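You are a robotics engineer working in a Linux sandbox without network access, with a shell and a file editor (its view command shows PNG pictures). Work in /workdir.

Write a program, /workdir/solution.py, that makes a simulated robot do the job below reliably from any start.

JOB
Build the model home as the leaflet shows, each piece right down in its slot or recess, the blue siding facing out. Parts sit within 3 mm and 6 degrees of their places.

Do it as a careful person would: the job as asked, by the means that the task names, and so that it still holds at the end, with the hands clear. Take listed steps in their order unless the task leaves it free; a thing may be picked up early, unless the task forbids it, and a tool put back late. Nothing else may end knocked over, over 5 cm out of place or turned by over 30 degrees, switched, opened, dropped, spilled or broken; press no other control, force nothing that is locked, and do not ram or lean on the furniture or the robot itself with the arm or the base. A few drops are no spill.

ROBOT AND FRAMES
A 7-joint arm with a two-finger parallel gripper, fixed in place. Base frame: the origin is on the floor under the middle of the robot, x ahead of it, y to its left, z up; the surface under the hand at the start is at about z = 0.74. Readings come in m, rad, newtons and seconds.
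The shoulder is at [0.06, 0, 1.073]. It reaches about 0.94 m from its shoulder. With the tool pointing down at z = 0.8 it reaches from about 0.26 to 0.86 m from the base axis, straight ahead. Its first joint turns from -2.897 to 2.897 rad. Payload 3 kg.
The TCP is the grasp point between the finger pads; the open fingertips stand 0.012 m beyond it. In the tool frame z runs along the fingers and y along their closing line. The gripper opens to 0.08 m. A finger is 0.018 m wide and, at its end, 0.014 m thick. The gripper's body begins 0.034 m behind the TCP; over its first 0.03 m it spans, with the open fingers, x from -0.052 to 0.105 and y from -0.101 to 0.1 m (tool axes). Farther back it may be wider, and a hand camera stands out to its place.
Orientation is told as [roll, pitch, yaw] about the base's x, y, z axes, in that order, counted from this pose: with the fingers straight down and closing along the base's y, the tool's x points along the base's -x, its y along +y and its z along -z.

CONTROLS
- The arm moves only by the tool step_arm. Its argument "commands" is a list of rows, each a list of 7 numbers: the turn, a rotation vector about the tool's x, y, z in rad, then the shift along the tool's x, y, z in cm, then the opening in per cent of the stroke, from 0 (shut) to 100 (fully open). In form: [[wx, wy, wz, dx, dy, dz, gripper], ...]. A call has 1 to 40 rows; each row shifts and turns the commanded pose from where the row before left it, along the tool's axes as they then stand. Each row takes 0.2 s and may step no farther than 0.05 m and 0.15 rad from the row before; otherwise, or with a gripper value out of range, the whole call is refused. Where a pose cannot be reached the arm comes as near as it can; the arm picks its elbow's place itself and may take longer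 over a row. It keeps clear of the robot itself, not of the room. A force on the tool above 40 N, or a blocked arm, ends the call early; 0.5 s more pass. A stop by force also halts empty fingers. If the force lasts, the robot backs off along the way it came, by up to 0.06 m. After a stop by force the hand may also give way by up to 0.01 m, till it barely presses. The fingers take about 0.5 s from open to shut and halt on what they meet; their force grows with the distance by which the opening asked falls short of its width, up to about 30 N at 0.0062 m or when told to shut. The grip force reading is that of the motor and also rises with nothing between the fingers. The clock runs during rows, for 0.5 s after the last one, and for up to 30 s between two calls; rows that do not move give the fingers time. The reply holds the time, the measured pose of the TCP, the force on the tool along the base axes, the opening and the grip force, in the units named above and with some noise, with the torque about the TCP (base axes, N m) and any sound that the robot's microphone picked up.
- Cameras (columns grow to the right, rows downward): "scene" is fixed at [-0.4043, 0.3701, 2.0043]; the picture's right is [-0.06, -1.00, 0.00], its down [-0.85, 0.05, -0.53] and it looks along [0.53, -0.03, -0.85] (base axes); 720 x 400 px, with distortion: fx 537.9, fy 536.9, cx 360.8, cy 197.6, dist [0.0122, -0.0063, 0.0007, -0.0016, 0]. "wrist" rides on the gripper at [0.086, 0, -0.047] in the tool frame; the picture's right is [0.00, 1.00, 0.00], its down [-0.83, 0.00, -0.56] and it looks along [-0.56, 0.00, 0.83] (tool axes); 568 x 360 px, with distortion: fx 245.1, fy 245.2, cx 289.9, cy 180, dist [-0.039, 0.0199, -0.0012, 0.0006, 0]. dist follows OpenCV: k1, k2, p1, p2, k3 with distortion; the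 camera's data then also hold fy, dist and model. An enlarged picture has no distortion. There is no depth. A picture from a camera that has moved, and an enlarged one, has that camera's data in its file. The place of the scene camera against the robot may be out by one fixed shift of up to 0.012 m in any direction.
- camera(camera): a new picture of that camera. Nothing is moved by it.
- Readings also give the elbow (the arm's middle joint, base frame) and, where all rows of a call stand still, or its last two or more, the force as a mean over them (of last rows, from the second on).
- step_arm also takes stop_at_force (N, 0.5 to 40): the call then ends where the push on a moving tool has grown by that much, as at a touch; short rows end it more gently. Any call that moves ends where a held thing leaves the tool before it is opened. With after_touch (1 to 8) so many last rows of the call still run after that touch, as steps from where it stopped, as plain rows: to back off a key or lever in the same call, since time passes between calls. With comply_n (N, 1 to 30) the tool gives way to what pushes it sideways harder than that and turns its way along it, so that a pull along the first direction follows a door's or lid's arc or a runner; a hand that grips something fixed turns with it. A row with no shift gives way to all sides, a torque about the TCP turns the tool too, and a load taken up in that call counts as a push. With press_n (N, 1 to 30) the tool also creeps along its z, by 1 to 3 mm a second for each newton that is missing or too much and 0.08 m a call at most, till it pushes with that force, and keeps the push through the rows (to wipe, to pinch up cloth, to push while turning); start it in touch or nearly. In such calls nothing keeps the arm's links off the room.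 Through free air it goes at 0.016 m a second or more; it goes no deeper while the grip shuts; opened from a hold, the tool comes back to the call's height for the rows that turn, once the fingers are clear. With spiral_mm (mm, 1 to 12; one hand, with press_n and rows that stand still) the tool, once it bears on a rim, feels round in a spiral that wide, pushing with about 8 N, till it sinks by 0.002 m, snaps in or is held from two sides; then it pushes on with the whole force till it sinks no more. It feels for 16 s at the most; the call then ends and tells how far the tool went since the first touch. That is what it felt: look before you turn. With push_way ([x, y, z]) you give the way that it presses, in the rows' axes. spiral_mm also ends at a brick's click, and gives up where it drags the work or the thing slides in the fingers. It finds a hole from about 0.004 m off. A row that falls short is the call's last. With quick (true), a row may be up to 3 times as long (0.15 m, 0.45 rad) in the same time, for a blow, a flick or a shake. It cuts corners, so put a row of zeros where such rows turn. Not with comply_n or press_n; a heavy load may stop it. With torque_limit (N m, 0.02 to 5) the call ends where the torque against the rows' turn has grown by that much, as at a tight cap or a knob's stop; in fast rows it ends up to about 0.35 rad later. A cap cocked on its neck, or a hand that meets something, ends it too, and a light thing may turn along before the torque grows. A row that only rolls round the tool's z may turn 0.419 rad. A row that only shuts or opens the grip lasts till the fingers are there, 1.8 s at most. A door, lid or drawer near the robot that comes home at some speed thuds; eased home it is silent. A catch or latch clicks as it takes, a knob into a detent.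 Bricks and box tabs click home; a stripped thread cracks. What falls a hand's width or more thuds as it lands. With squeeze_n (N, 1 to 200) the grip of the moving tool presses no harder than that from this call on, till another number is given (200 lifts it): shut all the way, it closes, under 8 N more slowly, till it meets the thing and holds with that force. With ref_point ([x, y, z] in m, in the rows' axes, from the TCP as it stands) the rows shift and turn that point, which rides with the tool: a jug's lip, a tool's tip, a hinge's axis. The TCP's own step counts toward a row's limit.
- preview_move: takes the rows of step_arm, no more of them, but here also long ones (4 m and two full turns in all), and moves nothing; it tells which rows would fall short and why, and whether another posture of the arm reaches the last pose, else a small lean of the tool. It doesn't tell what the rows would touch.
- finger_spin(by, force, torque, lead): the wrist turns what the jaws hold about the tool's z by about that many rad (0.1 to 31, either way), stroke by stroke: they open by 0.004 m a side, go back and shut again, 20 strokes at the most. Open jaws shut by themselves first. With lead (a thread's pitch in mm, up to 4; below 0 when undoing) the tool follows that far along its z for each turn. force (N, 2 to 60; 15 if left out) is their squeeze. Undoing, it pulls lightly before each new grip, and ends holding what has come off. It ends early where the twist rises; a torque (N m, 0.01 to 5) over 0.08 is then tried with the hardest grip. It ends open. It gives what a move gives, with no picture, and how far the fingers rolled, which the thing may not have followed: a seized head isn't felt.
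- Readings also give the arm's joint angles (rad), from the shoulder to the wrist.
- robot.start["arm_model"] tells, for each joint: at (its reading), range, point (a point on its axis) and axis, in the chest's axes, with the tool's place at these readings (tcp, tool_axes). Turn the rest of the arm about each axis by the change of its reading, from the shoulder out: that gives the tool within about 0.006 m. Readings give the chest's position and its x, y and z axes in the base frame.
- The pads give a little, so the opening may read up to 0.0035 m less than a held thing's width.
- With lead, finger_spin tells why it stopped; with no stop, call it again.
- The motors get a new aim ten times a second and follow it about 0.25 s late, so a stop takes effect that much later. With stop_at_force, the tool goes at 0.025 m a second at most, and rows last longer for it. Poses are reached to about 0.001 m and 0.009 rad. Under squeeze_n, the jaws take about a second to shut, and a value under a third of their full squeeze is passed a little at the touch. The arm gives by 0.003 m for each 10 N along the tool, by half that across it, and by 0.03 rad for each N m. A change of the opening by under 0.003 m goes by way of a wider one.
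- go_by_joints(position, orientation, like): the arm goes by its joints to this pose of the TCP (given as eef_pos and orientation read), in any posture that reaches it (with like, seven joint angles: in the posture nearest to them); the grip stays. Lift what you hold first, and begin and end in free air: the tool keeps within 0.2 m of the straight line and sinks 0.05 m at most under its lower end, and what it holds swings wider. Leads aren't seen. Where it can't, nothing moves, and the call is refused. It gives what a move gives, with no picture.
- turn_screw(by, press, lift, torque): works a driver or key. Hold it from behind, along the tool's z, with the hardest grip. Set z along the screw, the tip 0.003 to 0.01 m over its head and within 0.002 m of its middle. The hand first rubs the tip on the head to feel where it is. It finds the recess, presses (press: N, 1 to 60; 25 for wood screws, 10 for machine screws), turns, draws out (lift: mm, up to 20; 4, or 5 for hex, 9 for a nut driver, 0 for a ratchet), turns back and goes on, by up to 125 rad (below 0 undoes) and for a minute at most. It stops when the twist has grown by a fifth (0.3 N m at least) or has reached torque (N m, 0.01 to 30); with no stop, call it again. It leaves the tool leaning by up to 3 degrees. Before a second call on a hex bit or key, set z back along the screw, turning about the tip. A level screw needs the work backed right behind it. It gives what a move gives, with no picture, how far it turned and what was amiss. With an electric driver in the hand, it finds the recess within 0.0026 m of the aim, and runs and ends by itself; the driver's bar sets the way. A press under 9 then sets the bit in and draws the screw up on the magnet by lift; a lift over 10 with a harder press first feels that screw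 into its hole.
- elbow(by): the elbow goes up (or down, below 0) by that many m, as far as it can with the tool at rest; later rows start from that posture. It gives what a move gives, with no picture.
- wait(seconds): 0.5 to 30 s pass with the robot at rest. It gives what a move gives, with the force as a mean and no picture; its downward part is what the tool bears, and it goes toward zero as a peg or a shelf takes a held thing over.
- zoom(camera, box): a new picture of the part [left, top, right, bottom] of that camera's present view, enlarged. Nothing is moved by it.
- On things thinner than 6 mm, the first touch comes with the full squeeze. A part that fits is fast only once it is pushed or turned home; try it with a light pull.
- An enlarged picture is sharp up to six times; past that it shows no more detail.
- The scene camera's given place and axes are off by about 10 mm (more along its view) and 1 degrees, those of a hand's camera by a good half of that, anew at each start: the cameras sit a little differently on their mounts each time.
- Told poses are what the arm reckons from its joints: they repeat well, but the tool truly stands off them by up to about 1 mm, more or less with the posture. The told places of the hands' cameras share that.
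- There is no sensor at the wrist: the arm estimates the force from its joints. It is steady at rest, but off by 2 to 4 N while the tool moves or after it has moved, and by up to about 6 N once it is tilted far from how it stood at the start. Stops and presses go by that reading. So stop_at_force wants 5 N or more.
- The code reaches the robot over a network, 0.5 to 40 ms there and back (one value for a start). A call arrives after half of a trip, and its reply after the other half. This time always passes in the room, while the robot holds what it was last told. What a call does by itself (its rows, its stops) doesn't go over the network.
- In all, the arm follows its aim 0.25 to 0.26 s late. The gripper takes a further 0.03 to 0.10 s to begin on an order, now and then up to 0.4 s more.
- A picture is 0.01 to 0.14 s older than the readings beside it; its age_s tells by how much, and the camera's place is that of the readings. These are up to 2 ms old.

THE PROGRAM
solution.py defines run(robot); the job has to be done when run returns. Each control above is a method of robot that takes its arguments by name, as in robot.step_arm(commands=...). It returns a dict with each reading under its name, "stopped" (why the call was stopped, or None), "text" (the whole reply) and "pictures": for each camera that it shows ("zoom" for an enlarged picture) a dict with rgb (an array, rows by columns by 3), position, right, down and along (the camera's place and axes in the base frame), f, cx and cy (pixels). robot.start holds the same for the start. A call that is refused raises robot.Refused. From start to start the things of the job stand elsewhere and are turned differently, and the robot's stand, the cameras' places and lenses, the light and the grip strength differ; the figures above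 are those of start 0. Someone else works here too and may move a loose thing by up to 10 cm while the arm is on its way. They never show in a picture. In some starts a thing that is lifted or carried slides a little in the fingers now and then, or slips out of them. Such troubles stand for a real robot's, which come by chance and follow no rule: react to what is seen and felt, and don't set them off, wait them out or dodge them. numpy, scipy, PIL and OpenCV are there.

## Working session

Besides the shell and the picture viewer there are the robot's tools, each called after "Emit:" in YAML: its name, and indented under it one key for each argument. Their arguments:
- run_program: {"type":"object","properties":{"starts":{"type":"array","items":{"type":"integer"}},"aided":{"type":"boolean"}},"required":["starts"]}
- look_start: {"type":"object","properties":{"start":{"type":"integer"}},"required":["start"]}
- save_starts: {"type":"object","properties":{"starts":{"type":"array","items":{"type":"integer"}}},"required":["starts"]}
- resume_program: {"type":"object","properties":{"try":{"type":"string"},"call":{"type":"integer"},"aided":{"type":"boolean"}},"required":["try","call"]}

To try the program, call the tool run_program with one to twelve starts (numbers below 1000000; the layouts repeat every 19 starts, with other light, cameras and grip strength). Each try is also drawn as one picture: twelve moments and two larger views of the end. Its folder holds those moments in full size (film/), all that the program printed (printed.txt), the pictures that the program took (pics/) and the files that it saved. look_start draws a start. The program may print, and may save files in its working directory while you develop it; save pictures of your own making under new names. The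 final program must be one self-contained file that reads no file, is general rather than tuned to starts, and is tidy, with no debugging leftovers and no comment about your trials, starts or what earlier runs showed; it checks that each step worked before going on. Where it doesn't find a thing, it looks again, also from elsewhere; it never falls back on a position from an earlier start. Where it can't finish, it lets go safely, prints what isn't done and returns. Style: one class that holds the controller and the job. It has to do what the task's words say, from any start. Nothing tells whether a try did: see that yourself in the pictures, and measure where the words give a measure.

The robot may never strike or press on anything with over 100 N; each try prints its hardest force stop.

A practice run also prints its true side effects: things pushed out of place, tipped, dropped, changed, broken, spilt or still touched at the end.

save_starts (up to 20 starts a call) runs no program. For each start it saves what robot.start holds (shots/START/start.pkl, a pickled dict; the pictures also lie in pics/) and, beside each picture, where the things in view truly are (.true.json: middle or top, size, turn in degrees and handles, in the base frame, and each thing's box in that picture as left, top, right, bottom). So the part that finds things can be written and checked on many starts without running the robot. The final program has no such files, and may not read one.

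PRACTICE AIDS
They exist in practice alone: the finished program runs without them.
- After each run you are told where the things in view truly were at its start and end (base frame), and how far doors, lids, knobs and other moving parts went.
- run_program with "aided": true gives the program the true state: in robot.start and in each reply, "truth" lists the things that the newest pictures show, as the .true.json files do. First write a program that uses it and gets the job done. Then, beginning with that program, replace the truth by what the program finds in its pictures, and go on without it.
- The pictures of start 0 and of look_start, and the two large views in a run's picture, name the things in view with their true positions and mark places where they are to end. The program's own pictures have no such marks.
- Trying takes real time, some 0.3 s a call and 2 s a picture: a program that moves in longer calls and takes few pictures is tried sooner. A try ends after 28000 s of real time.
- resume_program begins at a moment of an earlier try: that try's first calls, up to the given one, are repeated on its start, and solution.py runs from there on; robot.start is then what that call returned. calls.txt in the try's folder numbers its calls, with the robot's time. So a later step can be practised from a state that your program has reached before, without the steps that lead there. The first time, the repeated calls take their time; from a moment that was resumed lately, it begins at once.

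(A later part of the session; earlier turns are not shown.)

```bash
cd /workdir; wc -l dev/src/*.py dev/hooks.py; cat dev/src/10_geometry.py dev/src/20_kit.py
```

```text
  248 dev/src/10_geometry.py
  131 dev/src/20_kit.py
  399 dev/src/30_vision.py
   62 dev/src/40_arm.py
  747 dev/src/50_builder.py
   75 dev/hooks.py
 1662 total
"""Builds the model home with a seven-joint arm and its wrist camera.

Every piece is described as a few convex solids. The same solids are matched against the pictures,
hide what lies behind them and keep the hand clear. Lengths are in mm, angles in rad, and a pose
is a 4 x 4 matrix in the robot's base frame.
"""
import functools
import itertools
from types import SimpleNamespace as Record

import cv2
import numpy as np
from scipy.ndimage import gaussian_filter1d
from scipy.optimize import least_squares
from scipy.spatial.transform import Rotation

TABLE = 740.0
SHOULDER = np.array([60.0, 0.0, 1073.0])
UP = np.array([0.0, 0.0, 1.0])


# ---------------------------------------------------------------- poses

def twist(shift=(0, 0, 0), turn=(0, 0, 0)):
    """The pose with this origin, turned by this rotation vector."""
    pose = np.eye(4)
    pose[:3, :3] = cv2.Rodrigues(np.array(turn, float))[0]
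    pose[:3, 3] = shift
    return pose


def at(x=0.0, y=0.0, z=0.0, yaw=0.0):
    return twist((x, y, z), (0, 0, yaw))


def inverse(pose):
    result = np.eye(4)
    result[:3, :3] = pose[:3, :3].T
    result[:3, 3] = -pose[:3, 3] @ pose[:3, :3]
    return result


def apply(pose, points):
    return np.asarray(points, float) @ pose[:3, :3].T + pose[:3, 3]


def turn_of(pose):
    return Rotation.from_matrix(pose[:3, :3]).as_rotvec()


def nudged(pose, frame, step):
    """The pose after a shift and a turn (six numbers) along and about the axes of a frame."""
    return frame @ twist(step[:3], step[3:]) @ inverse(frame) @ pose


def step_to(pose, goal, frame):
    """The shift and turn in a frame that nudge a pose to a goal."""
    change = inverse(frame) @ goal @ inverse(pose) @ frame
    return np.r_[change[:3, 3], turn_of(change)]


def yaw_of(pose):
    return np.arctan2(pose[1, 0], pose[0, 0])


def standing(pose, level=TABLE):
    """The pose set upright at a height."""
    return at(*pose[:2, 3], level, yaw_of(pose))


def apart(points, first, second):
    """How far the points move at most from one pose to another."""
    return np.linalg.norm(apply(first, points) - apply(second, points), axis=-1).max()


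def unit(vectors):
    return vectors / (np.linalg.norm(vectors, axis=-1, keepdims=True) + 1e-12)


def wrap(angle):
    return (angle + np.pi) % (2 * np.pi) - np.pi


def heading(point):
    return np.arctan2(point[1] - SHOULDER[1], point[0] - SHOULDER[0])


def polar(radius, angle, z):
    return np.array([SHOULDER[0] + radius * np.cos(angle), radius * np.sin(angle), z])


def hand_pose(point, yaw, tilt=0.0):
    """Fingers down, the camera looking along the yaw; a positive tilt raises its view."""
    return at(*point, yaw) @ twist(turn=(0, np.pi - tilt, 0))


def yaw_of_hand(tool):
    return np.arctan2(-tool[0, 1], tool[1, 1])


def lattice(reach, step, axes=2):
    """Evenly spaced shifts around zero, within the reach along the first few axes."""
    ticks = step * np.arange(-round(reach / step), round(reach / step) + 1)
    return np.array(list(itertools.product(*[ticks] * axes, *[[0.0]] * (3 - axes))))


# ---------------------------------------------------------------- solids and shapes

def loft(first, second, colour):
    """The convex solid between two rings of corners."""
    first, second = np.array(first, float), np.array(second, float)
    count = len(first)
    middle = (first.mean(0) + second.mean(0)) / 2
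    faces, edges = [first, second], []
    for i in range(count):
        j = (i + 1) % count
        faces.append(np.array([first[i], first[j], second[j], second[i]]))
        edges += [(first[i], first[j], 0, 2 + i), (second[i], second[j], 1, 2 + i),
                  (first[j], second[j], 2 + i, 2 + j)]
    normals = unit(np.array([np.cross(f[1] - f[0], f[2] - f[0]) for f in faces]))
    normals *= np.sign([n @ (f[0] - middle) for n, f in zip(normals, faces)])[:, None]
    planes = np.array([[*n, -n @ f[0]] for n, f in zip(normals, faces)])
    return Record(faces=faces, edges=edges, planes=planes, colour=colour)


def oblong(x0, x1, y0, y1, z):
    return [(x0, y0, z), (x1, y0, z), (x1, y1, z), (x0, y1, z)]


def box(x0, x1, y0, y1, z0, z1, colour=None):
    return loft(oblong(x0, x1, y0, y1, z0), oblong(x0, x1, y0, y1, z1), colour)


def cone(r0, z0, r1, z1, colour=None):
    ring = [(np.cos(a), np.sin(a)) for a in np.arange(16) * np.pi / 8]
    return loft([(r0 * c, r0 * s, z0) for c, s in ring], [(r1 * c, r1 * s, z1) for c, s in ring], colour)


def patch(x, y, length, width, z, colour):
    """A flat mark on a level face, such as the mouth of a slot."""
    return box(x - length / 2, x + length / 2, y - width / 2, y + width / 2, z, z + 0.02, colour)


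def gaps(planes, points):
    """For each point and solid, how far the point lies outside it (below zero: inside)."""
    return (planes[..., :3] @ points.T + planes[..., 3:]).max(1).T


def spread(count):
    return ((np.arange(count) + 0.5) / count)[:, None]


def face_points(face, step):
    if len(face) != 4:
        return (face + face.mean(0)) / 2
    a, b, c, d = face
    u, v = (spread(max(1, round(np.linalg.norm(corner - a) / step))) for corner in (b, d))
    return ((a + (b - a) * u)[None] * (1 - v[:, None]) + (d + (c - d) * u)[None] * v[:, None]).reshape(-1, 3)


def shape(solids, step):
    """Joins solids and samples what can be seen of them: points on edges and on faces."""
    most = max(len(s.planes) for s in solids)
    planes = np.array([np.resize(s.planes, (most, 4)) for s in solids])
    colours = np.array([list(COLOURS).index(s.colour) if s.colour else -1 for s in solids])

    def inside(points):
        gap = gaps(planes, points)
        return np.where(gap.min(1) < 0, gap.argmin(1), -1)

    edges, skin = [], []
    for solid, colour in zip(solids, colours):
        for start, end, i, j in solid.edges:
            points = start + (end - start) * spread(max(1, round(np.linalg.norm(end - start) / step)))
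            way, a, b = unit(end - start), solid.planes[i, :3], solid.planes[j, :3]
            keep, kind = np.zeros(len(points), bool), np.zeros(len(points))
            for one, other in ((a, b), (b, a)):
                inward = unit((one @ other) * one - other)
                bare = inside(points + 0.3 * inward + 0.1 * one) < 0
                level, above = (inside(points - 0.3 * inward + lift * one) for lift in (-0.1, 0.1))
                beside = np.where(above >= 0, above, level)
                differs = (beside >= 0) & (colours[beside] != colour)
                keep |= bare & (differs | (above >= 0) | (level < 0))
                kind = np.maximum(kind, bare * np.where(differs, 2, beside >= 0))
            edges += [[*p, *way, *a, *b, k, colour] for p, k in zip(points[keep], kind[keep])]
        for face, plane in zip(solid.faces, solid.planes):
            points = face_points(face, 1.6 * step)
            skin += [[*p, *plane[:3], colour] for p in points[inside(points + 0.01 * plane[:3]) < 0]]
    edges, skin = np.array(edges), np.array(skin)
    edges = edges[np.sort(np.unique(np.round(edges[:, :3] + 0.07), axis=0, return_index=True)[1])]
    corners = np.concatenate([face for s in solids for face in s.faces[:2]])
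    low, high = corners.min(0), corners.max(0)
    return Record(
        solids=solids, planes=planes, corners=corners, low=low, high=high, middle=(low + high) / 2,
        radius=np.linalg.norm(high - low) / 2, hull=np.concatenate([corners, edges[:, :3], skin[:, :3]]),
        edge=edges[:, :3], way=edges[:, 3:6], sides=edges[:, 6:12].reshape(-1, 2, 3),
        joint=edges[:, 12] == 1, border=edges[:, 12] == 2, edge_colour=edges[:, 13].astype(int),
        skin=skin[:, :3], normal=skin[:, 3:6], skin_colour=skin[:, 6].astype(int))


def thinned(body, most):
    """The same shape with fewer points on it."""
    result = Record(**vars(body))
    for names in (('edge', 'way', 'sides', 'joint', 'border', 'edge_colour'), ('skin', 'normal', 'skin_colour')):
        stride = len(getattr(body, names[0])) // most + 1
        for name in names:
            setattr(result, name, getattr(body, name)[::stride])
    return result


def foot(body):
    """The corners that a body stands on."""
    return body.corners[body.corners[:, 2] < 0.1]


def moved(solids, pose):
    return [loft(apply(pose, s.faces[0]), apply(pose, s.faces[1]), s.colour) for s in solids]


def hidden(body, pose, eye, points):
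    """Which points the body hides from the eye."""
    back = inverse(pose)
    origin = apply(back, eye)
    rays = apply(back, points) - origin
    length = np.linalg.norm(rays, axis=1)
    toward = body.middle - origin
    along = np.clip(rays @ toward / length ** 2, 0, 1)
    result = np.linalg.norm(rays * along[:, None] - toward, axis=1) < body.radius
    if result.any():
        slope = body.planes[..., :3] @ rays[result].T + 1e-9
        crossing = -(body.planes[..., :3] @ origin + body.planes[..., 3])[..., None] / slope
        enter = np.where(slope < 0, crossing, 0).max(1)
        leave = np.where(slope > 0, crossing, np.inf).min(1)
        result[result] = ((enter < leave) & (enter < 1 - 0.25 / length[result])).any(0)
    return result


def clearance(points, obstacles, limit=60.0):
    """How near the points come to any of the (shape, pose) pairs, up to a limit."""
    least = limit
    for body, pose in obstacles:
        local = apply(inverse(pose), points)
        local = local[((local > body.low - least) & (local < body.high + least)).all(1)]
        if len(local):
            least = min(least, gaps(body.planes, local).min())
    return least


# ---------------------------------------------------------------- the kit and the hand

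# Log red / green, log blue / green and log brightness, all against the table, then their spreads.
COLOURS = dict(
    white=(0.055, -0.05, 0.22, 0.045, 0.045, 0.17), grey=(0.01, 0.01, -0.06, 0.05, 0.05, 0.3),
    cream=(0.1, -0.13, 0.0, 0.06, 0.08, 0.5), water=(-0.21, 0.1, -0.05, 0.08, 0.07, 0.35),
    slate=(-0.04, 0.08, -0.35, 0.035, 0.035, 0.22), blue=(-0.18, 0.13, -0.3, 0.09, 0.07, 0.45),
    teal=(-0.72, 0.05, -0.4, 0.16, 0.07, 0.45), green=(-0.38, -0.53, -0.6, 0.13, 0.11, 0.45),
    orange=(0.57, -0.49, -0.45, 0.11, 0.1, 0.45), wood=(0.3, -0.31, -0.4, 0.065, 0.075, 0.45),
    floor=(0.17, -0.23, -0.05, 0.045, 0.055, 0.25), beech=(0.2, -0.2, -0.47, 0.07, 0.08, 0.3),
    brown=(0.17, -0.15, -0.8, 0.08, 0.11, 0.45), clay=(0.46, -0.16, -0.9, 0.13, 0.08, 0.35),
    worktop=(0.13, -0.12, -0.55, 0.08, 0.1, 0.45), dark=(0.14, -0.13, -1.3, 0.12, 0.13, 0.55))

FLOOR, LAWN = 28.0, 16.0
QUARTER = np.pi / 2


def wall(length, tab, outside):
    """A wall on its tab; the face toward -y has the given colour."""
    halves = ((-3, 0, outside), (0, 3, 'cream')) if outside != 'cream' else ((-3, 3, 'cream'),)
    return shape([box(-length / 2, length / 2, y0, y1, 10, 66, colour) for y0, y1, colour in halves]
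                 + [box(-tab / 2, tab / 2, -3, 3, 0, 10)], 5 if length > 200 else 4)


SHAPES = {
    'sofa': shape([box(-23, 23, -10, 10, 0, 13.6, 'orange'), box(-23, 23, 4.1, 10, 13.6, 23.7, 'orange'),
                   box(-23, -18.3, -10, 4.1, 13.6, 18.8, 'orange'), box(18.3, 23, -10, 4.1, 13.6, 18.8, 'orange')], 2.5),
    'kitchen counter': shape([box(-33, 33, -8.2, 8.2, 0, 21.2, 'white'), box(-33, 33, -8.2, 8.2, 21.2, 24.1, 'worktop'),
                              box(-33, 33, 5.7, 8.2, 24.1, 32, 'worktop'), box(-9.2, 9.2, -8.2, 3.6, 24.1, 24.3, 'white')], 3),
    'bed': shape([box(-16, 16, -23, 23, 0, 16.3, 'teal'), box(-16, 16, 20, 23, 16.3, 26.3, 'brown'),
                  box(2.5, 13.5, 11.2, 18.8, 16.3, 19.2, 'white'), box(-13.5, -2.5, 11.2, 18.8, 16.3, 19.2, 'white')], 2.5),
    'bathtub': shape([box(-10, -6.9, -19, 19, 0, 19.4, 'white'), box(6.9, 10, -19, 19, 0, 19.4, 'white'),
                      box(-6.9, 6.9, -19, -15.9, 0, 19.4, 'white'), box(-6.9, 6.9, 15.9, 19, 0, 19.4, 'white'),
                      box(-6.9, 6.9, -15.9, 15.9, 0, 11, 'water')], 2.2),
    'porch': shape([box(-32, 32, -14, 14, 0, 18.3, 'wood'), box(29, 32, -14, 14, 18.3, 36.1, 'white'),
                    box(-32, -29, -14, 14, 18.3, 36.1, 'white')], 3),
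    'steps': shape([box(-14, 14, -8, 8, 0, 10.8, 'wood'), box(-14, 14, 0, 8, 10.8, 15.9, 'wood')], 2),
    'tree': shape([cone(10, 0, 10, 20, 'clay'), cone(3.5, 20, 10.7, 29.7, 'green'),
                   cone(10.7, 29.7, 8.1, 43.6, 'green'), cone(8.1, 43.6, 2, 58.2, 'green')], 2.5),
    'roof': shape([loft(*[[(x, -68, 6), (x, 68, 6), (x, 68, 9), (x, 0, 34), (x, -68, 9)] for x in (-69, 69)], 'slate'),
                   box(-50, 50, -6, 6, 31, 45, 'slate'), box(-58, 58, -53, 53, 0, 6)], 5),
    'partition': wall(107, 60, 'cream'),
    'end wall': wall(107, 80, 'blue'),
    'window wall': wall(280, 220, 'blue'),
    'door wall': wall(280, 240, 'blue'),
}

PLOT = shape(
    [box(-158.2, 158.2, -95.4, 95.4, 0, LAWN, 'green'), box(-145, 145, -40, 90, LAWN, FLOOR, 'floor')]
    + [patch(*mouth, FLOOR, 'dark') for mouth in (
        (0, 82, 220.4, 6.3), (0, -32, 240.4, 6.3), (-137, 25, 6.3, 80.4), (137, 25, 6.3, 80.4),
        (13, 25, 6.3, 60.4), (75, 25, 6.3, 60.4))]
    + [patch(*mouth, FLOOR, 'grey') for mouth in (
        (-90, 66, 67, 17), (-22, 61, 47, 21), (44, 53, 21, 39), (106, 51, 33, 47))]
    + [patch(*mouth, LAWN, 'brown') for mouth in (
        (-45, -56.5, 65, 29), (-45, -82, 29, 17), (-125, -72, 21, 21), (75, -72, 21, 21))], 5)

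RACK = shape([box(-145, 145, -85, 85, 0, 17, 'beech')], 8)
IN_RACK = [('door wall', at(0, -63, 7)), ('window wall', at(0, -21, 7)),
           ('partition', at(-75.3, 21, 7)), ('partition', at(75.3, 21, 7)),
           ('end wall', at(-75.3, 63, 7)), ('end wall', at(75.3, 63, 7))]

# The leaflet's order: each piece with its place on the plot, and where a wall comes down clear of its neighbours.
BUILD = [
    ('sofa', at(-22, 61, FLOOR - 4), (0, 0)), ('kitchen counter', at(-90, 66, FLOOR - 4), (0, 0)),
    ('bed', at(106, 51, FLOOR - 4), (0, 0)), ('bathtub', at(44, 53, FLOOR - 4), (0, 0)),
    ('partition', at(13, 25, FLOOR - 10, QUARTER), (6, 0)), ('partition', at(75, 25, FLOOR - 10, QUARTER), (-6, 0)),
    ('window wall', at(0, 82, FLOOR - 10, np.pi), (0, 6)),
    ('end wall', at(-137, 25, FLOOR - 10, -QUARTER), (-6, -4)), ('end wall', at(137, 25, FLOOR - 10, QUARTER), (6, -4)),
    ('door wall', at(0, -32, FLOOR - 10), (0, -6)),
    ('roof', at(75, 25, FLOOR + 50), (0, 0)),
    ('porch', at(-45, -56.5, LAWN - 6), (0, 0)), ('steps', at(-45, -82, LAWN - 6), (0, 0)),
    ('tree', at(-125, -72, LAWN - 6), (0, 0)), ('tree', at(75, -72, LAWN - 6), (0, 0))]

# How many like turns about the vertical a piece has, and how deep it goes into its place.
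LIKE_TURNS = {'bathtub': 2, 'porch': 2, 'roof': 2, 'partition': 2, 'tree': 12}
DEPTHS = {'sofa': 4, 'kitchen counter': 4, 'bed': 4, 'bathtub': 4, 'partition': 10, 'window wall': 10,
          'end wall': 10, 'door wall': 10, 'roof': 6, 'porch': 6, 'steps': 6, 'tree': 6}

# Ways to hold a piece: the hand's yaw on it, the width there, the fingertips' height, shifts along the pads.
WALL_HOLDS = [(0, 6, 46, (0, -12, 12, -16, 16))]
HOLDS = {
    'sofa': [(0, 20, 7, (0,)), (QUARTER, 46, 7, (0,))], 'kitchen counter': [(0, 16.4, 10, (0,)), (QUARTER, 66, 10, (0,))],
    'bed': [(QUARTER, 32, 7, (0,)), (0, 46, 7, (0,))], 'bathtub': [(QUARTER, 20, 7, (0,)), (0, 38, 7, (0,))],
    'partition': WALL_HOLDS, 'window wall': WALL_HOLDS, 'end wall': WALL_HOLDS, 'door wall': WALL_HOLDS,
    'roof': [(0, 12, 35, (0, -15, 15))], 'porch': [(QUARTER, 64, tip, (0, -4)) for tip in (12, 20)] + [(0, 28, 6, (0,))],
    'steps': [(QUARTER, 28, 7.5, (0, -2, -4)), (0, 16, 3.5, (0,))],
    'tree': [(QUARTER + turn, 21.4, tip, (0,)) for turn in (0, -0.4, 0.4) for tip in (16, 23)]}

WALLS = {name for name, _ in IN_RACK}

TABLE_TOP = (shape([box(-2000, 2000, -2000, 2000, -200, 0)], 2000), at(z=TABLE))
LEAFLET_WIDTH, LEAFLET_HEIGHT, LEAFLET_LEAN = 420, 265, 0.57

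# In the tool frame: the palm, the motor box, the camera and the stalk that carries it.
PALM = shape([loft(oblong(-19, 19, -101, 101, -34), oblong(-32, 32, -101, 101, -100), None),
              box(-53, -19, -17, 17, -85, -37), box(68, 106, -17, 17, -75, -34), box(19, 68, -17, 17, -85, -50),
              cone(46, -100, 46, -150)], 5)
PALM_ALONE = shape(PALM.solids[:2], 50)


def assembled(base, parts, step):
    """One shape of a base and the (shape, pose) pairs that stand on it."""
    return shape(base.solids + [solid for body, pose in parts for solid in moved(body.solids, pose)], step)


@functools.lru_cache(maxsize=None)
def fingers(opening, margin=0):
    """Both fingers at an opening in whole mm, grown by a margin on all sides but the inner one."""
    solids = []
    for side in (-1, 1):
        tip, root = (oblong(-half - margin, half + margin, side * opening / 2, side * (opening / 2 + thick + margin), z)
                     for half, thick, z in ((9, 14, 12 + margin), (11, 27, -34)))
        solids.append(loft(tip, root, None))
    return shape(solids, 3)


@functools.lru_cache(maxsize=None)
def holds(name):
    """The tool poses on a piece at which the fingers can hold it, each with its width and how much it is shunned."""
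    result = []
    tilts = (0, 0.17, -0.17, 0.35, -0.35, 0.5, -0.5, 0.65, -0.65, 0.78, -0.78)
    for (yaw, width, tip, shifts), side, tilt in itertools.product(HOLDS[name], (0, np.pi), tilts):
        for shift in shifts:
            height = tip + 5 * np.cos(tilt) + 9 * abs(np.sin(tilt))
            pose = at(yaw=yaw) @ hand_pose((shift, 0, height), side, tilt) @ at(z=-7)
            if clearance(apply(pose, PALM.hull), [(SHAPES[name], np.eye(4))], 4) >= 4:
                result.append(Record(pose=pose, width=width, cost=9 * abs(tilt) + 0.08 * abs(shift) + 0.03 * width))
    return result
```

```bash
cd /workdir; cat dev/src/30_vision.py
```

```text
# ---------------------------------------------------------------- matching shapes to pictures

BINS = 8
CHART_REACH, CHART_CELL = 1100, 5


def log_colours(rgb):
    """Log red / green, log blue / green and log brightness of each pixel."""
    r, g, b = np.moveaxis(np.log(np.float32(rgb) + 10), -1, 0)
    return np.stack([r - g, b - g, (r + g + b) / 3], -1)


def table_tones(views):
    """The log colours of the pale, nearly grey pixels, which are mostly table."""
    tones = np.concatenate([log_colours(view.rgb[::6, ::6]).reshape(-1, 3) for view in views])
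    return tones[(tones[:, 2] > 4.7) & (abs(tones[:, 0] + 0.08) < 0.17) & (abs(tones[:, 1] - 0.06) < 0.14)]


def exposure(view):
    """The table's log colour in this view; its brightness is held below where white burns out."""
    tones = table_tones([view])
    brightness = np.median(tones[:, 2]) if len(tones) > 1000 else view.white[2]
    return np.float32([*view.white[:2], min(brightness, 5.36)])


def project(view, points):
    local = apply(inverse(view.camera), points)
    return view.centre + view.focal * local[..., :2] / np.maximum(local[..., 2:], 1)


def in_frame(view, pixels, margin=4):
    return ((pixels > margin) & (pixels < np.array(view.rgb.shape[1::-1]) - 1 - margin)).all(-1)


def scale(view, point):
    """Pixels to the mm at a point."""
    return view.focal / max(apply(inverse(view.camera), point)[2], 20)


def evidence(view, level):
    """Maps of edges in each direction and of each colour, halved in size with each level."""
    if level not in view.maps:
        if level:
            finer = evidence(view, level - 1)
            maps = [cv2.pyrDown(cv2.dilate(m, np.ones((3, 3))) if i < BINS else m) for i, m in enumerate(finer)]
        else:
            smooth = cv2.GaussianBlur(view.image, (0, 0), 1.0)
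            dx, dy = (cv2.Sobel(smooth, cv2.CV_32F, *order, scale=1 / 8) for order in ((1, 0), (0, 1)))
            across = [np.linalg.norm(dx * float(np.cos(a)) + dy * float(np.sin(a)), axis=2)
                      for a in np.arange(BINS) * np.pi / BINS]
            edges = [np.maximum(across[i] - across[i - BINS // 2] - 0.008, 0) for i in range(BINS)]
            tone = log_colours(cv2.GaussianBlur(view.rgb, (0, 0), 0.8)) - exposure(view)
            colours = [1 / (1 + (((tone - np.float32(c[:3])) / np.float32(c[3:])) ** 2).sum(2) / 4) ** 2
                       for c in COLOURS.values()]
            maps = [255 * m for m in [e / (e + 0.03) for e in edges] + colours]
        view.maps[level] = np.array(maps).astype(np.uint8)
    return view.maps[level]


def edge_bins(normals):
    return np.round(np.arctan2(normals[:, 1], normals[:, 0]) * BINS / np.pi).astype(int) % BINS


def in_sight(view, points, screens):
    seen = in_frame(view, project(view, points))
    for body, pose in view.screens + screens:
        seen[seen] = ~hidden(body, pose, view.camera[:3, 3], points[seen])
    return seen


def visible_edges(body, pose, view, screens):
    """The edge points that the view shows, with their pixels, outward normals and weights."""
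    facing = np.einsum('nsk,nk->ns', body.sides, apply(inverse(pose), view.camera[:3, 3]) - body.edge) > 0
    outline = (facing.sum(1) == 1) & ~body.joint & ~body.border
    sharp = (body.sides[:, 0] * body.sides[:, 1]).sum(1) < 0.8
    index = np.flatnonzero(facing.any(1) & (outline | body.border | (sharp & (body.edge_colour >= 0))))
    index = index[in_sight(view, apply(pose, body.edge[index]), [(body, pose)] + screens)]
    points = apply(pose, body.edge[index])
    pixels = project(view, points)
    tangent = unit(project(view, points + 0.1 * body.way[index] @ pose[:3, :3].T) - pixels)
    normals = tangent[:, ::-1] * (-1, 1)
    outward = project(view, points + 0.1 * body.sides[index].sum(1) @ pose[:3, :3].T) - pixels
    normals *= np.where((normals * outward).sum(1) < 0, -1, 1)[:, None]
    return Record(points=points, pixels=pixels, normals=normals, outline=outline[index], colour=body.edge_colour[index],
                  weights=np.where(outline[index] | body.border[index], 1.0, 0.4))


def probes(body, pose, view, screens, margin):
    """Where the view should show what: rows of a point, a map of evidence and a weight."""
    eye = view.camera[:3, 3]
    edges = visible_edges(body, pose, view, screens)
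    skin, normals = apply(pose, body.skin), body.normal @ pose[:3, :3].T
    weights = (unit(eye - skin) * normals).sum(1) * (0.6 + 0.4 * normals[:, 2])
    shown = (weights > 0.05) & (body.skin_colour >= 0)
    shown[shown] = in_sight(view, skin[shown], [(body, pose)] + screens)
    rim = edges.outline & (edges.colour >= 0)
    around = edges.points[rim] + margin * edges.normals[rim] @ view.camera[:3, :2].T
    free = ~hidden(body, pose, eye, eye + 2 * (around - eye))
    return [np.c_[edges.points, edge_bins(edges.normals), edges.weights],
            np.c_[skin[shown], BINS + body.skin_colour[shown], weights[shown]],
            np.c_[around[free], BINS + edges.colour[rim][free], np.ones(free.sum())]]


def rate(body, pose, views, screens, shifts, blur):
    """How well the body matches the views at each shift of the pose, about 0 to 1.

    Edges and colours should be where the body has them, and its colours should end at its outline.
    """
    sums, weights = np.zeros((3, len(shifts))), np.zeros(3)
    for view in views:
        level = int(np.clip(np.round(np.log2(blur * scale(view, apply(pose, body.middle)))), 0, 4))
        maps = evidence(view, level)
        back = inverse(view.camera)
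        offsets = np.float32(shifts @ back[:3, :3].T)[:, None]
        for kind, rows in enumerate(probes(body, pose, view, screens, 1.5 + blur)):
            x, y, z = (np.float32(apply(back, rows[:, :3]))[:, k] + offsets[..., k] for k in range(3))
            zoom = float(view.focal / 2 ** level) / z
            u, v = (np.clip(c * zoom + float(mid / 2 ** level + 0.5), 0, size - 1).astype(np.int32)
                    for c, mid, size in zip((x, y), view.centre, maps.shape[:0:-1]))
            found = maps.ravel()[(rows[:, 3].astype(np.int32) * maps.shape[1] + v) * maps.shape[2] + u]
            sums[kind] += found @ np.float32(rows[:, 4] / 255)
            weights[kind] += rows[:, 4].sum()
    enough = 0.12 * np.array([len(body.edge), 0.5 * len(body.skin), 0.4 * len(body.edge)])
    return np.array([0.8, 0.4, -0.3]) @ (sums / np.maximum(weights, enough)[:, None])


def best_of(matches):
    return max(matches, key=lambda match: match[0])


def climb(body, pose, views, screens, blur, finest, frame=None, axes=2):
    """Improves a pose by ever finer shifts along a frame's first few axes and turns about its z."""
    body = thinned(body, 600)
    while True:
        middle = at(*apply(pose, body.middle))
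        if frame is not None:
            middle[:3, :3] = frame[:3, :3]
        shifts = lattice(2 * blur, blur / 1.5, axes) @ middle[:3, :3].T
        trials = [nudged(pose, middle, (0, 0, 0, 0, 0, k * blur / body.radius)) for k in (0, -1, 1, -2, 2)]
        scores = np.array([rate(body, trial, views, screens, shifts, blur) for trial in trials])
        best, shift = np.unravel_index(scores.argmax(), scores.shape)
        pose = at(*shifts[shift]) @ trials[best]
        if blur <= finest:
            return scores.max(), pose
        blur = max(blur / 2, finest)


def clearest(body, pose, views, count):
    """The few views that show the body nearest to their middle; those that show it whole if there are any."""
    middle, corners = apply(pose, body.middle), apply(pose, body.corners)
    seeing = [view for view in views if in_sight(view, middle[None], [])[0]]
    whole = [view for view in seeing if in_frame(view, project(view, corners), 0).all()]
    return sorted(whole or seeing, key=lambda view: abs(project(view, middle) / view.rgb.shape[1::-1] - 0.5).max())[:count]


def promise(body, spots, views):
    """For each spot, how much the edges and colours around it suggest the body, however it is turned."""
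    colours, counts = np.unique(body.skin_colour[(body.normal[:, 2] > 0.5) & (body.skin_colour >= 0)], return_counts=True)
    result = np.zeros(len(spots))
    for view in views:
        pixels = project(view, spots + body.middle[2] * UP)
        seen = in_frame(view, pixels)
        if seen.any():
            maps = np.float32(evidence(view, 2)) / 255
            blur = 0.1 * body.radius * scale(view, spots[seen].mean(0))
            u, v = (pixels[seen] / 4).astype(int).T
            edges, *tints = (cv2.GaussianBlur(m, (0, 0), blur)[v, u] for m in [maps[:BINS].mean(0), *maps[BINS + colours]])
            tint = np.exp(np.average(np.log(np.array(tints) + 0.1), axis=0, weights=np.sqrt(counts)))
            pale = np.uint8(log_colours(view.rgb[::4, ::4])[..., 2] > view.white[2] - 0.6)
            table = cv2.morphologyEx(pale, cv2.MORPH_CLOSE, np.ones((int(7 * blur) | 1,) * 2))[v, u]
            result[seen] = np.maximum(result[seen], np.minimum(edges, 0.45) * tint * (0.2 + table))
    return result


def chart_table(views):
    """Two charts on a grid: where the table top is, and how far each cell is from anything not bare table."""
    grid = lattice(CHART_REACH, CHART_CELL) + TABLE * UP
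    bare, nearest = np.zeros(len(grid), np.uint8), np.ones(len(grid))
    for view in views:
        pixels = project(view, grid)
        off_middle = abs(pixels / view.rgb.shape[1::-1] - 0.5).max(1)
        better = in_sight(view, grid, []) & (off_middle < nearest)
        u, v = pixels[better].astype(int).T
        tone = log_colours(cv2.blur(view.rgb, (3, 3))[v, u]) - exposure(view)
        bare[better], nearest[better] = (abs(tone[:, :2]).max(1) < 0.1) & (tone[:, 2] > -0.6), off_middle[better]
    bare = cv2.morphologyEx(bare.reshape(round(len(grid) ** 0.5), -1), cv2.MORPH_OPEN, np.ones((3, 3)))
    outline = max(cv2.findContours(bare, cv2.RETR_EXTERNAL, cv2.CHAIN_APPROX_SIMPLE)[0], key=cv2.contourArea)
    top = cv2.fillConvexPoly(np.zeros_like(bare), cv2.convexHull(outline), 1)
    return top > 0, CHART_CELL * cv2.distanceTransform(bare * top, cv2.DIST_L2, 5)


def charted(chart, points):
    cells = np.round((points[:, :2] + CHART_REACH) / CHART_CELL).astype(int)
    return chart[tuple(np.clip(cells, 0, len(chart) - 1).T)]


def search(body, poses, views, screens, spots):
    """Tries the poses (given about the origin) at the most promising spots; the best matches first."""
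    blur = grain(body)
    spots = spots[np.argsort(-promise(body, spots, views))[:int(50000 / blur ** 2)]]
    blocks = np.round(spots / 100) @ (1, 1000, 0)
    sketch, hits = thinned(body, 250), []
    for block in np.unique(blocks):
        group = spots[blocks == block]
        centre = group.mean(0)
        near = clearest(body, at(*centre), views, 2 if body.radius > 120 else 1)
        for pose in poses if near else ():
            scores = rate(sketch, at(*centre) @ pose, near, screens, group - centre, blur)
            hits.append((scores.max(), at(*group[scores.argmax()]) @ pose))
    found = []
    for _, pose in sorted(hits, key=lambda hit: -hit[0]):
        if len(found) < 16 and all(apart(body.corners, pose, other) > 5 * blur for other in found):
            found.append(pose)
    matches = []
    for pose in found:
        near = clearest(body, pose, views, 2)
        tries = [climb(body, pose, [view], screens, blur, 1.0) for view in near]
        if tries:
            shown = max(in_frame(view, project(view, apply(pose, body.corners)), 0).mean() for view in near)
            score, pose = best_of(tries)
            matches.append((score * (0.6 + 0.4 * shown), pose))
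    return sorted(matches, key=lambda match: -match[0])


def grain(body):
    """The coarsest detail at which the body can still be told."""
    return float(np.clip(body.radius / 10, 2.5, 9))


def turns(body, span=2 * np.pi):
    """Turns about the vertical, closely enough spaced for a search."""
    count = max(1, round(span * max(3.5, body.radius / 15)))
    return [at(yaw=span * k / count) for k in range(count)]


def edge_offsets(view, pixels, normals, reach):
    """The way along each normal to the likeliest edge in the picture, and that edge's strength."""
    ticks = np.arange(-reach - 3, reach + 3.01, 0.5)
    profile = 0
    for side in (-2, -1, 0, 1, 2):
        spots = np.float32((pixels + side * normals[:, ::-1] * (1, -1))[:, None] + ticks[:, None] * normals[:, None])
        profile += cv2.remap(view.image, spots[..., 0], spots[..., 1], cv2.INTER_LINEAR,
                             borderMode=cv2.BORDER_REPLICATE) / 5
    slope = 2 * np.linalg.norm(gaussian_filter1d(profile, 1.6, axis=1, order=1), axis=2)
    peaks = (slope >= np.roll(slope, 1, 1)) & (slope > np.roll(slope, -1, 1)) & (abs(ticks) <= reach)
    merit = peaks * np.sqrt(slope) * np.exp(-0.5 * (ticks / (0.6 * reach)) ** 2)
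    best, rows = np.clip(merit.argmax(1), 1, len(ticks) - 2), np.arange(len(slope))
    before, top, after = (slope[rows, best + k] for k in (-1, 0, 1))
    between = np.clip(0.5 * (before - after) / np.minimum(before - 2 * top + after, -1e-9), -1, 1)
    return ticks[best] + 0.5 * between, top * (merit.max(1) > 0)


def edge_terms(body, pose, view, screens, reach):
    """Measures the body's edges: for each, the direction in space that it pins down and its miss in mm."""
    edges = visible_edges(body, pose, view, screens)
    if not len(edges.points):
        return np.zeros((0, 3)), np.zeros((0, 3)), np.zeros(0), np.zeros(0)
    depth = apply(inverse(view.camera), edges.points)[:, 2]
    offsets, strength = edge_offsets(view, edges.pixels, edges.normals, max(2.5, reach * view.focal / np.median(depth)))
    slant = -((edges.pixels - view.centre) * edges.normals).sum(1) / view.focal
    pins = np.c_[edges.normals, slant] @ view.camera[:3, :3].T
    return edges.points, pins, offsets * depth / view.focal, edges.weights * strength ** 2 / (strength ** 2 + 0.02 ** 2)


def levers(frame, points, pins):
    """How far each edge moves along its pin for a shift and a turn in the frame."""
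    return np.c_[pins @ frame[:3, :3], np.cross(points - frame[:3, 3], pins) @ frame[:3, :3]]


def robust_step(slopes, misses, weights, reach, play, done):
    """One least-squares step that discounts stray edges and stays near the starting guess."""
    prior = 1 / np.square(play)
    step = np.zeros(len(play))
    for _ in range(4):
        trust = weights / (1 + ((misses - slopes @ step) / (0.3 * reach)) ** 2) ** 2
        trust *= min(1, 60 / (weights.sum() + 1e-9)) / 0.3 ** 2
        step = np.linalg.solve(slopes.T * trust @ slopes + np.diag(prior), slopes.T * trust @ misses - prior * done)
    return step


def fit(body, pose, views, screens, play, axes=None, reaches=(2.5, 1.8, 1.2, 0.9, 0.9)):
    """Lays the body's edges on those of the pictures; play is the doubt in each shift and turn."""
    frame = at(*apply(pose, body.middle))
    if axes is not None:
        frame[:3, :3] = axes[:3, :3]
    done = np.zeros(6)
    for reach in reaches:
        now = nudged(pose, frame, done)
        points, pins, misses, weights = map(np.concatenate, zip(*(edge_terms(body, now, v, screens, reach) for v in views)))
        done += robust_step(levers(frame, points, pins), misses, weights, reach, play, done)
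    return nudged(pose, frame, done)


def support(body, pose, views, screens, within=0.7, least=None):
    """The share of the body's visible edges that the pictures show within so many mm.

    Where fewer edge points than the least are in sight, the share is counted against that number.
    """
    met = count = 0
    for view in views:
        misses, weights = edge_terms(body, pose, view, screens, 2 * within)[2:]
        met += weights[abs(misses) < within].sum()
        count += visible_edges(body, pose, view, screens).weights.sum()
    return met / max(count, least or 0.05 * len(body.edge))


def trace(body, pose, view, screens):
    """The edges of a held body that would show a slide, just where the view has them, in the tool's frame."""
    edges = visible_edges(body, pose, view, screens)
    if not len(edges.points):
        return np.zeros((0, 3)), np.zeros((0, 2))
    size = apply(inverse(view.camera), edges.points)[:, 2] / view.focal
    offsets, strength = edge_offsets(view, edges.pixels, edges.normals, 1.2 / np.median(size))
    points = edges.points + (offsets * size)[:, None] * (edges.normals @ view.camera[:3, :2].T)
    telling = (strength > 0.02) & (abs(edges.normals[:, 1]) > 0.35)
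    return apply(inverse(view.tool), points[telling]), edges.normals[telling]


def slide_since(traced, view, screens):
    """How far the traced edges have clearly sunk in a later view."""
    seen = in_sight(view, apply(view.tool, traced[0]), screens)
    points, normals = apply(view.tool, traced[0][seen]), traced[1][seen]
    weights, drops = abs(normals[:, 1]), np.arange(-0.5, 14, 0.1)
    if weights.sum() < 12:
        return 0.0
    pixels = project(view, points - drops[:, None, None] * UP)
    u, v = np.moveaxis(np.clip(pixels + 0.5, 0, np.array(view.rgb.shape[1::-1]) - 1).astype(int), -1, 0)
    scores = evidence(view, 0)[edge_bins(normals), v, u] @ weights / weights.sum() / 255
    return drops[scores.argmax()] if scores.max() > max(0.45, scores[drops < 0.55].max() + 0.28) else 0.0


def calibrate(views, plot):
    """The wrist camera's offset from its told place, and the plot's pose, that explain all the views."""
    marks = []
    for view in views:
        pose = climb(PLOT, plot, [view], [], 10, 1, axes=3)[1]
        pose = fit(PLOT, pose, [view], [], (5, 5, 5, 0.02, 0.02, 0.02), reaches=(1.8, 1.5, 1.2, 0.9, 0.9))
        if support(PLOT, pose, [view], []) > 0.7:
            points = visible_edges(PLOT, pose, view, []).points[::8]
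            marks.append((view, apply(inverse(pose), points), project(view, points)))
    play = np.array([10, 10, 20, 0.015, 0.015, 0.015, 30, 30, 0.01, 0.001, 0.001, 0.1])

    def unpack(x):
        step = x * play
        return twist(step[:3], step[3:6]), nudged(plot, at(*plot[:3, 3]), step[6:])

    def misses(x):
        mount, pose = unpack(x)
        result = [x]
        for view, points, pixels in marks:
            view.camera = view.told @ mount
            result.append((project(view, apply(pose, points)) - pixels).ravel() * 8 / np.sqrt(len(points)))
        return np.concatenate(result)

    return (*unpack(least_squares(misses, np.zeros(12), loss='soft_l1').x), len(marks))


def triangulate(first, second):
    """Points in space for the features that two views share."""
    sift = cv2.SIFT_create(contrastThreshold=0.02)
    rays, marks = [], []
    for view in (first, second):
        keys, descriptors = sift.detectAndCompute(cv2.cvtColor(view.rgb, cv2.COLOR_RGB2GRAY), None)
        if len(keys) < 10:
            return np.zeros((0, 3))
        pixels = (np.array([key.pt for key in keys]) - view.centre) / view.focal
        rays.append(unit(np.c_[pixels, np.ones(len(keys))] @ view.camera[:3, :3].T))
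        marks.append(descriptors)
    pairs = np.array([(best.queryIdx, best.trainIdx) for best, other in cv2.BFMatcher().knnMatch(*marks, k=2)
                      if best.distance < 0.8 * other.distance], int).reshape(-1, 2)
    a, b = rays[0][pairs[:, 0]], rays[1][pairs[:, 1]]
    base, across = second.camera[:3, 3] - first.camera[:3, 3], np.cross(a, b)
    distance = (np.cross(base, b) * across).sum(1) / ((across ** 2).sum(1) + 1e-12)
    meet = (abs(unit(across) @ base) < 3) & (distance > 150)
    return first.camera[:3, 3] + a[meet] * distance[meet, None]


def leaning_board(points, facing):
    """The leaflet's stand as an obstacle, from points on its sheet; None if there are too few."""
    points = points[(points[:, 2] > TABLE + 20) & (points[:, 2] < TABLE + LEAFLET_HEIGHT)]
    best = None
    for yaw in facing - QUARTER + np.arange(-0.9, 0.9, 0.01):
        x, y, z = apply(inverse(at(z=TABLE, yaw=yaw)), points).T
        base = y - LEAFLET_LEAN * z
        near = abs(base[:, None] - base) < 4
        if len(near) and (best is None or near.sum(1).max() > len(best[1])):
            on_sheet = near[near.sum(1).argmax()]
            best = yaw, x[on_sheet], base[on_sheet].mean()
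    if best is None or len(best[1]) < 25:
        return None
    yaw, across, base = best
    left, right = np.percentile(across, (2, 98))
    spare = max(LEAFLET_WIDTH - (right - left), 15)
    back = LEAFLET_LEAN * LEAFLET_HEIGHT
    outline = ((0, 0), (back, LEAFLET_HEIGHT), (back + 30, LEAFLET_HEIGHT), (back + 60, 0))
    ends = [[(x, y, z) for y, z in outline] for x in (left - spare, right + spare)]
    return shape([loft(*ends, None)], 100), at(z=TABLE, yaw=yaw) @ at(0, base)
```

```bash
cd /workdir; cat dev/src/40_arm.py; cat dev/hooks.py
```

```text
# ---------------------------------------------------------------- the arm's kinematics

def arm_from(start):
    """The arm as its joints' axes, points and ranges at one set of readings."""
    model = start['arm_model']
    chest = twist(1000 * np.array(start['chest position']))
    tool = twist(1000 * np.array(model['tcp']))
    tool[:3, :3] = Rotation.from_matrix(np.array(model['tool_axes']).T).as_matrix()
    return Record(at=np.array(model['at']), range=np.array(model['range']), axes=unit(np.array(model['axis'])),
                  points=apply(chest, 1000 * np.array(model['point'])), tool=chest @ tool)


def forward(arm, joints):
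    """The tool's pose, and a point on each joint's axis with that axis."""
    pose, points, axes = np.eye(4), [], []
    for point, axis, angle in zip(arm.points, arm.axes, joints - arm.at):
        points.append(apply(pose, point))
        axes.append(pose[:3, :3] @ axis)
        turn = twist(turn=axis * angle)
        turn[:3, 3] = point - turn[:3, :3] @ point
        pose = pose @ turn
    return pose @ arm.tool, np.array(points), np.array(axes)


def settle(arm, tool, joints):
    """Joint angles for a tool pose, found from given ones with the third joint kept; None if there are none."""
    joints = np.array(joints, float)
    for _ in range(20):
        pose, points, axes = forward(arm, joints)
        miss = np.r_[(tool - pose)[:3, 3] / 400, turn_of(tool @ inverse(pose))]
        if abs(miss).max() < 2e-4:
            low = arm.range[6].mean() - np.pi
            joints[6] = (joints[6] - low) % (2 * np.pi) + low
            margin = np.minimum(joints - arm.range[:, 0], arm.range[:, 1] - joints)
            return joints if margin.min() > 0.08 and joints[3] > 0.62 and abs(joints[4]) < 2 else None
        slopes = np.c_[np.cross(axes, pose[:3, 3] - points) / 400, axes]
        slopes[2] = 0
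        step = slopes @ np.linalg.solve(slopes.T @ slopes + 1e-4 * np.eye(6), miss)
        joints += step / max(1, 2 * abs(step).max())
    return None


def posture(arm, tool):
    """A posture for a tool pose with the elbow up, or swung aside as little as will do; None if there is none."""
    if np.linalg.norm(apply(tool, (0, 0, -207)) - SHOULDER) > 810:
        return None
    angle = heading(tool[:3, 3])
    roll = angle - yaw_of_hand(tool)
    for swing in (0, 0.4, -0.4, 0.8, -0.8):
        joints = settle(arm, tool, [angle - 0.7 * swing, 0.3, swing, 1.9, 0, 1.0, roll])
        if joints is not None:
            return joints
    return None


def link_points(arm, joints):
    """Points along the middle of the forearm and wrist."""
    tool, points, _ = forward(arm, joints)
    ends = [points[3], points[4], apply(tool, (0, 0, -210)), apply(tool, (0, 0, -170))]
    return np.concatenate([a + (b - a) * np.linspace(0, 1, 6)[:, None] for a, b in zip(ends, ends[1:])])




# ======== development hooks ========
import pickle, time, traceback, resource
np.set_printoptions(suppress=True, linewidth=200, precision=1)
STRESS = 2.0
class Spy:
    def __init__(s, robot, out):
        s.robot, s.out, s.start, s.Refused, s.n, s.truth, s.t = robot, out, robot.start, robot.Refused, 0, None, 0
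    def __getattr__(s, name):
        def call(**k):
            s.n += 1
            try: r = getattr(s.robot, name)(**k)
            except s.Refused as e:
                s.out.write(f'   #{s.n} {name} REFUSED {e}\n'); raise
            s.truth = r.get('truth', s.truth); s.t = r.get('time', s.t)
            if (r.get('stopped') and 'as much as was asked' not in r['text']) or 'sound' in r.get('text', '') or 'heard' in r.get('text', '') or k.get('spiral_mm'):
                extra = [l[:200] for l in r['text'].split('\n') if l.split(':')[0] not in ('time','eef_pos','orientation','torque','finger_force','joint angles','elbow','chest position','chest axes','truth') and 'joints allow' not in l]
                s.out.write(f'   #{s.n} {name} {extra}\n')
            return r
        return call
class Dev(Builder):
    def note(s, kind, piece, pose, views, info):
        spy = s.robot; name = 'model ' + (piece.name if piece else 'plot'); body = piece.body if piece else PLOT
        line = f'#{spy.n} t{spy.t:.0f} {kind} {name[6:]} {info}'
        mid = apply(pose, body.middle)
        if views and spy.truth:
            T = [t for t in spy.truth if t['name'] == name]
            if T:
                t = min(T, key=lambda t: np.linalg.norm(1000 * np.array(t['centre']) - mid))
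                line += f" vs truth {mid - 1000 * np.array(t['centre'])} yaw {np.degrees(wrap(np.arctan2(pose[1,0],pose[0,0]) - np.radians(t['yaw']))):.1f} tilt {t['tilt']}"
        if kind == 'held':
            d = step_to(s.grip, inverse(views[0].tool) @ pose, s.pads()); line += f' by {d[:3]} {(1e3 * d[3:]).round()}'
        if kind == 'inspect': line += f' off {(inverse(s.plot) @ pose - piece.home)[:3, 3]} {(1e3 * turn_of(inverse(s.plot @ piece.home) @ pose)).round()}'
        if kind == 'plot': line += f' moved {(pose - s.plot)[:3, 3]} {(1e3 * turn_of(pose @ inverse(s.plot))).round()}'
        if kind in ('entry', 'down', 'spiral', 'end'):
            d = step_to(s.plot @ piece.home, pose, s.tool @ s.pads()); line += f' off {d[:3]} {(1e3 * d[3:]).round()}'
        spy.out.write(line + '\n'); spy.out.flush()
        s.log.append(dict(n=spy.n, kind=kind, name=name[6:], step=piece and piece.step, pose=pose, info=info, truth=spy.truth if views else None, plot=s.plot, rack=s.rack, grip=s.grip, tool=s.tool, aim=s.aim,
            held=s.held and s.held.name, placed=[p.step for p in s.pieces if p.placed], poses=[p.pose for p in s.pieces],
            things=[(p.name, s.plot @ p.home if p.placed else p.pose, p is piece) for p in s.pieces if p is not s.held], views=[v.id for v in views]))
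    inject = np.zeros(2)
    def over(s, place, rise, shift=(0, 0)): return super().over(place, rise, np.add(shift, s.inject))
    def insert(s, place, depth, aside, take_aim):
        if STRESS:
            rng = np.random.default_rng(int(abs(s.plot[0, 3]) * 100) + s.robot.n); a = rng.uniform(0, 2 * np.pi)
            s.inject = STRESS * np.array([np.cos(a), np.sin(a) * (0.5 if s.held.name in WALLS else 1)])
            s.robot.out.write(f'#{s.robot.n} t0 inject {s.held.name} {s.inject}\n')
        try: super().insert(place, depth, aside, take_aim)
        finally: s.inject = np.zeros(2)
    def recover(s):
        if s.robot.t > 1500: raise RuntimeError('too long')
        super().recover()
    def photograph(s, box):
        v = super().photograph(box); v.id = len(s.views)
        s.views.append(Record(id=v.id, n=s.robot.n, truth=s.robot.truth, focal=v.focal, width=v.width, centre=v.centre, reported=v.reported, reading=v.reading,
            png=cv2.imencode('.jpg', v.rgb[..., ::-1], [1, 96, cv2.IMWRITE_JPEG_SAMPLING_FACTOR, cv2.IMWRITE_JPEG_SAMPLING_FACTOR_444])[1]))
        return v
    def dump(s):
        keep = lambda v: {k: x for k, x in vars(s.place_camera(v)).items() if k != 'screens'}
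        pickle.dump(dict(log=s.log, views=[keep(v) for v in s.views], mount=s.mount, told_mount=s.told_mount, bias=s.bias, plot=s.plot, white=s.white,
            leaflet=s.leaflet and (vars(s.leaflet[0]), s.leaflet[1]), charts=(s.table_top, s.table_room)), open('log.pkl', 'wb'))
    def persist(s, step, piece):
        try: super().persist(step, piece)
        finally: s.dump()
def run(robot):
    out = open('notes.txt', 'w'); spy = Spy(robot, out); b = Dev(spy); pickle.dump({k: v for k, v in robot.start.items()}, open('start.pkl', 'wb')); b.log, b.views = [], []; t0 = time.time()
    import builtins
    def say(*a): out.write(f'#{spy.n} >>> ' + ' '.join(map(str, a)) + '\n'); builtins.print(*a)
    globals()['print'] = say
    try: b.build(); b.retire()
    except Exception: say(traceback.format_exc()[-900:])
    finally:
        out.write(f'real {time.time() - t0:.0f}s cpu {time.process_time():.0f}s rss {resource.getrusage(0).ru_maxrss // 1024} sim {spy.t:.0f}s calls {spy.n} pics {len(b.views)} mount {b.mount[:3, 3]} {1e3 * turn_of(b.mount)}\n'); out.close()
        b.dump()
```

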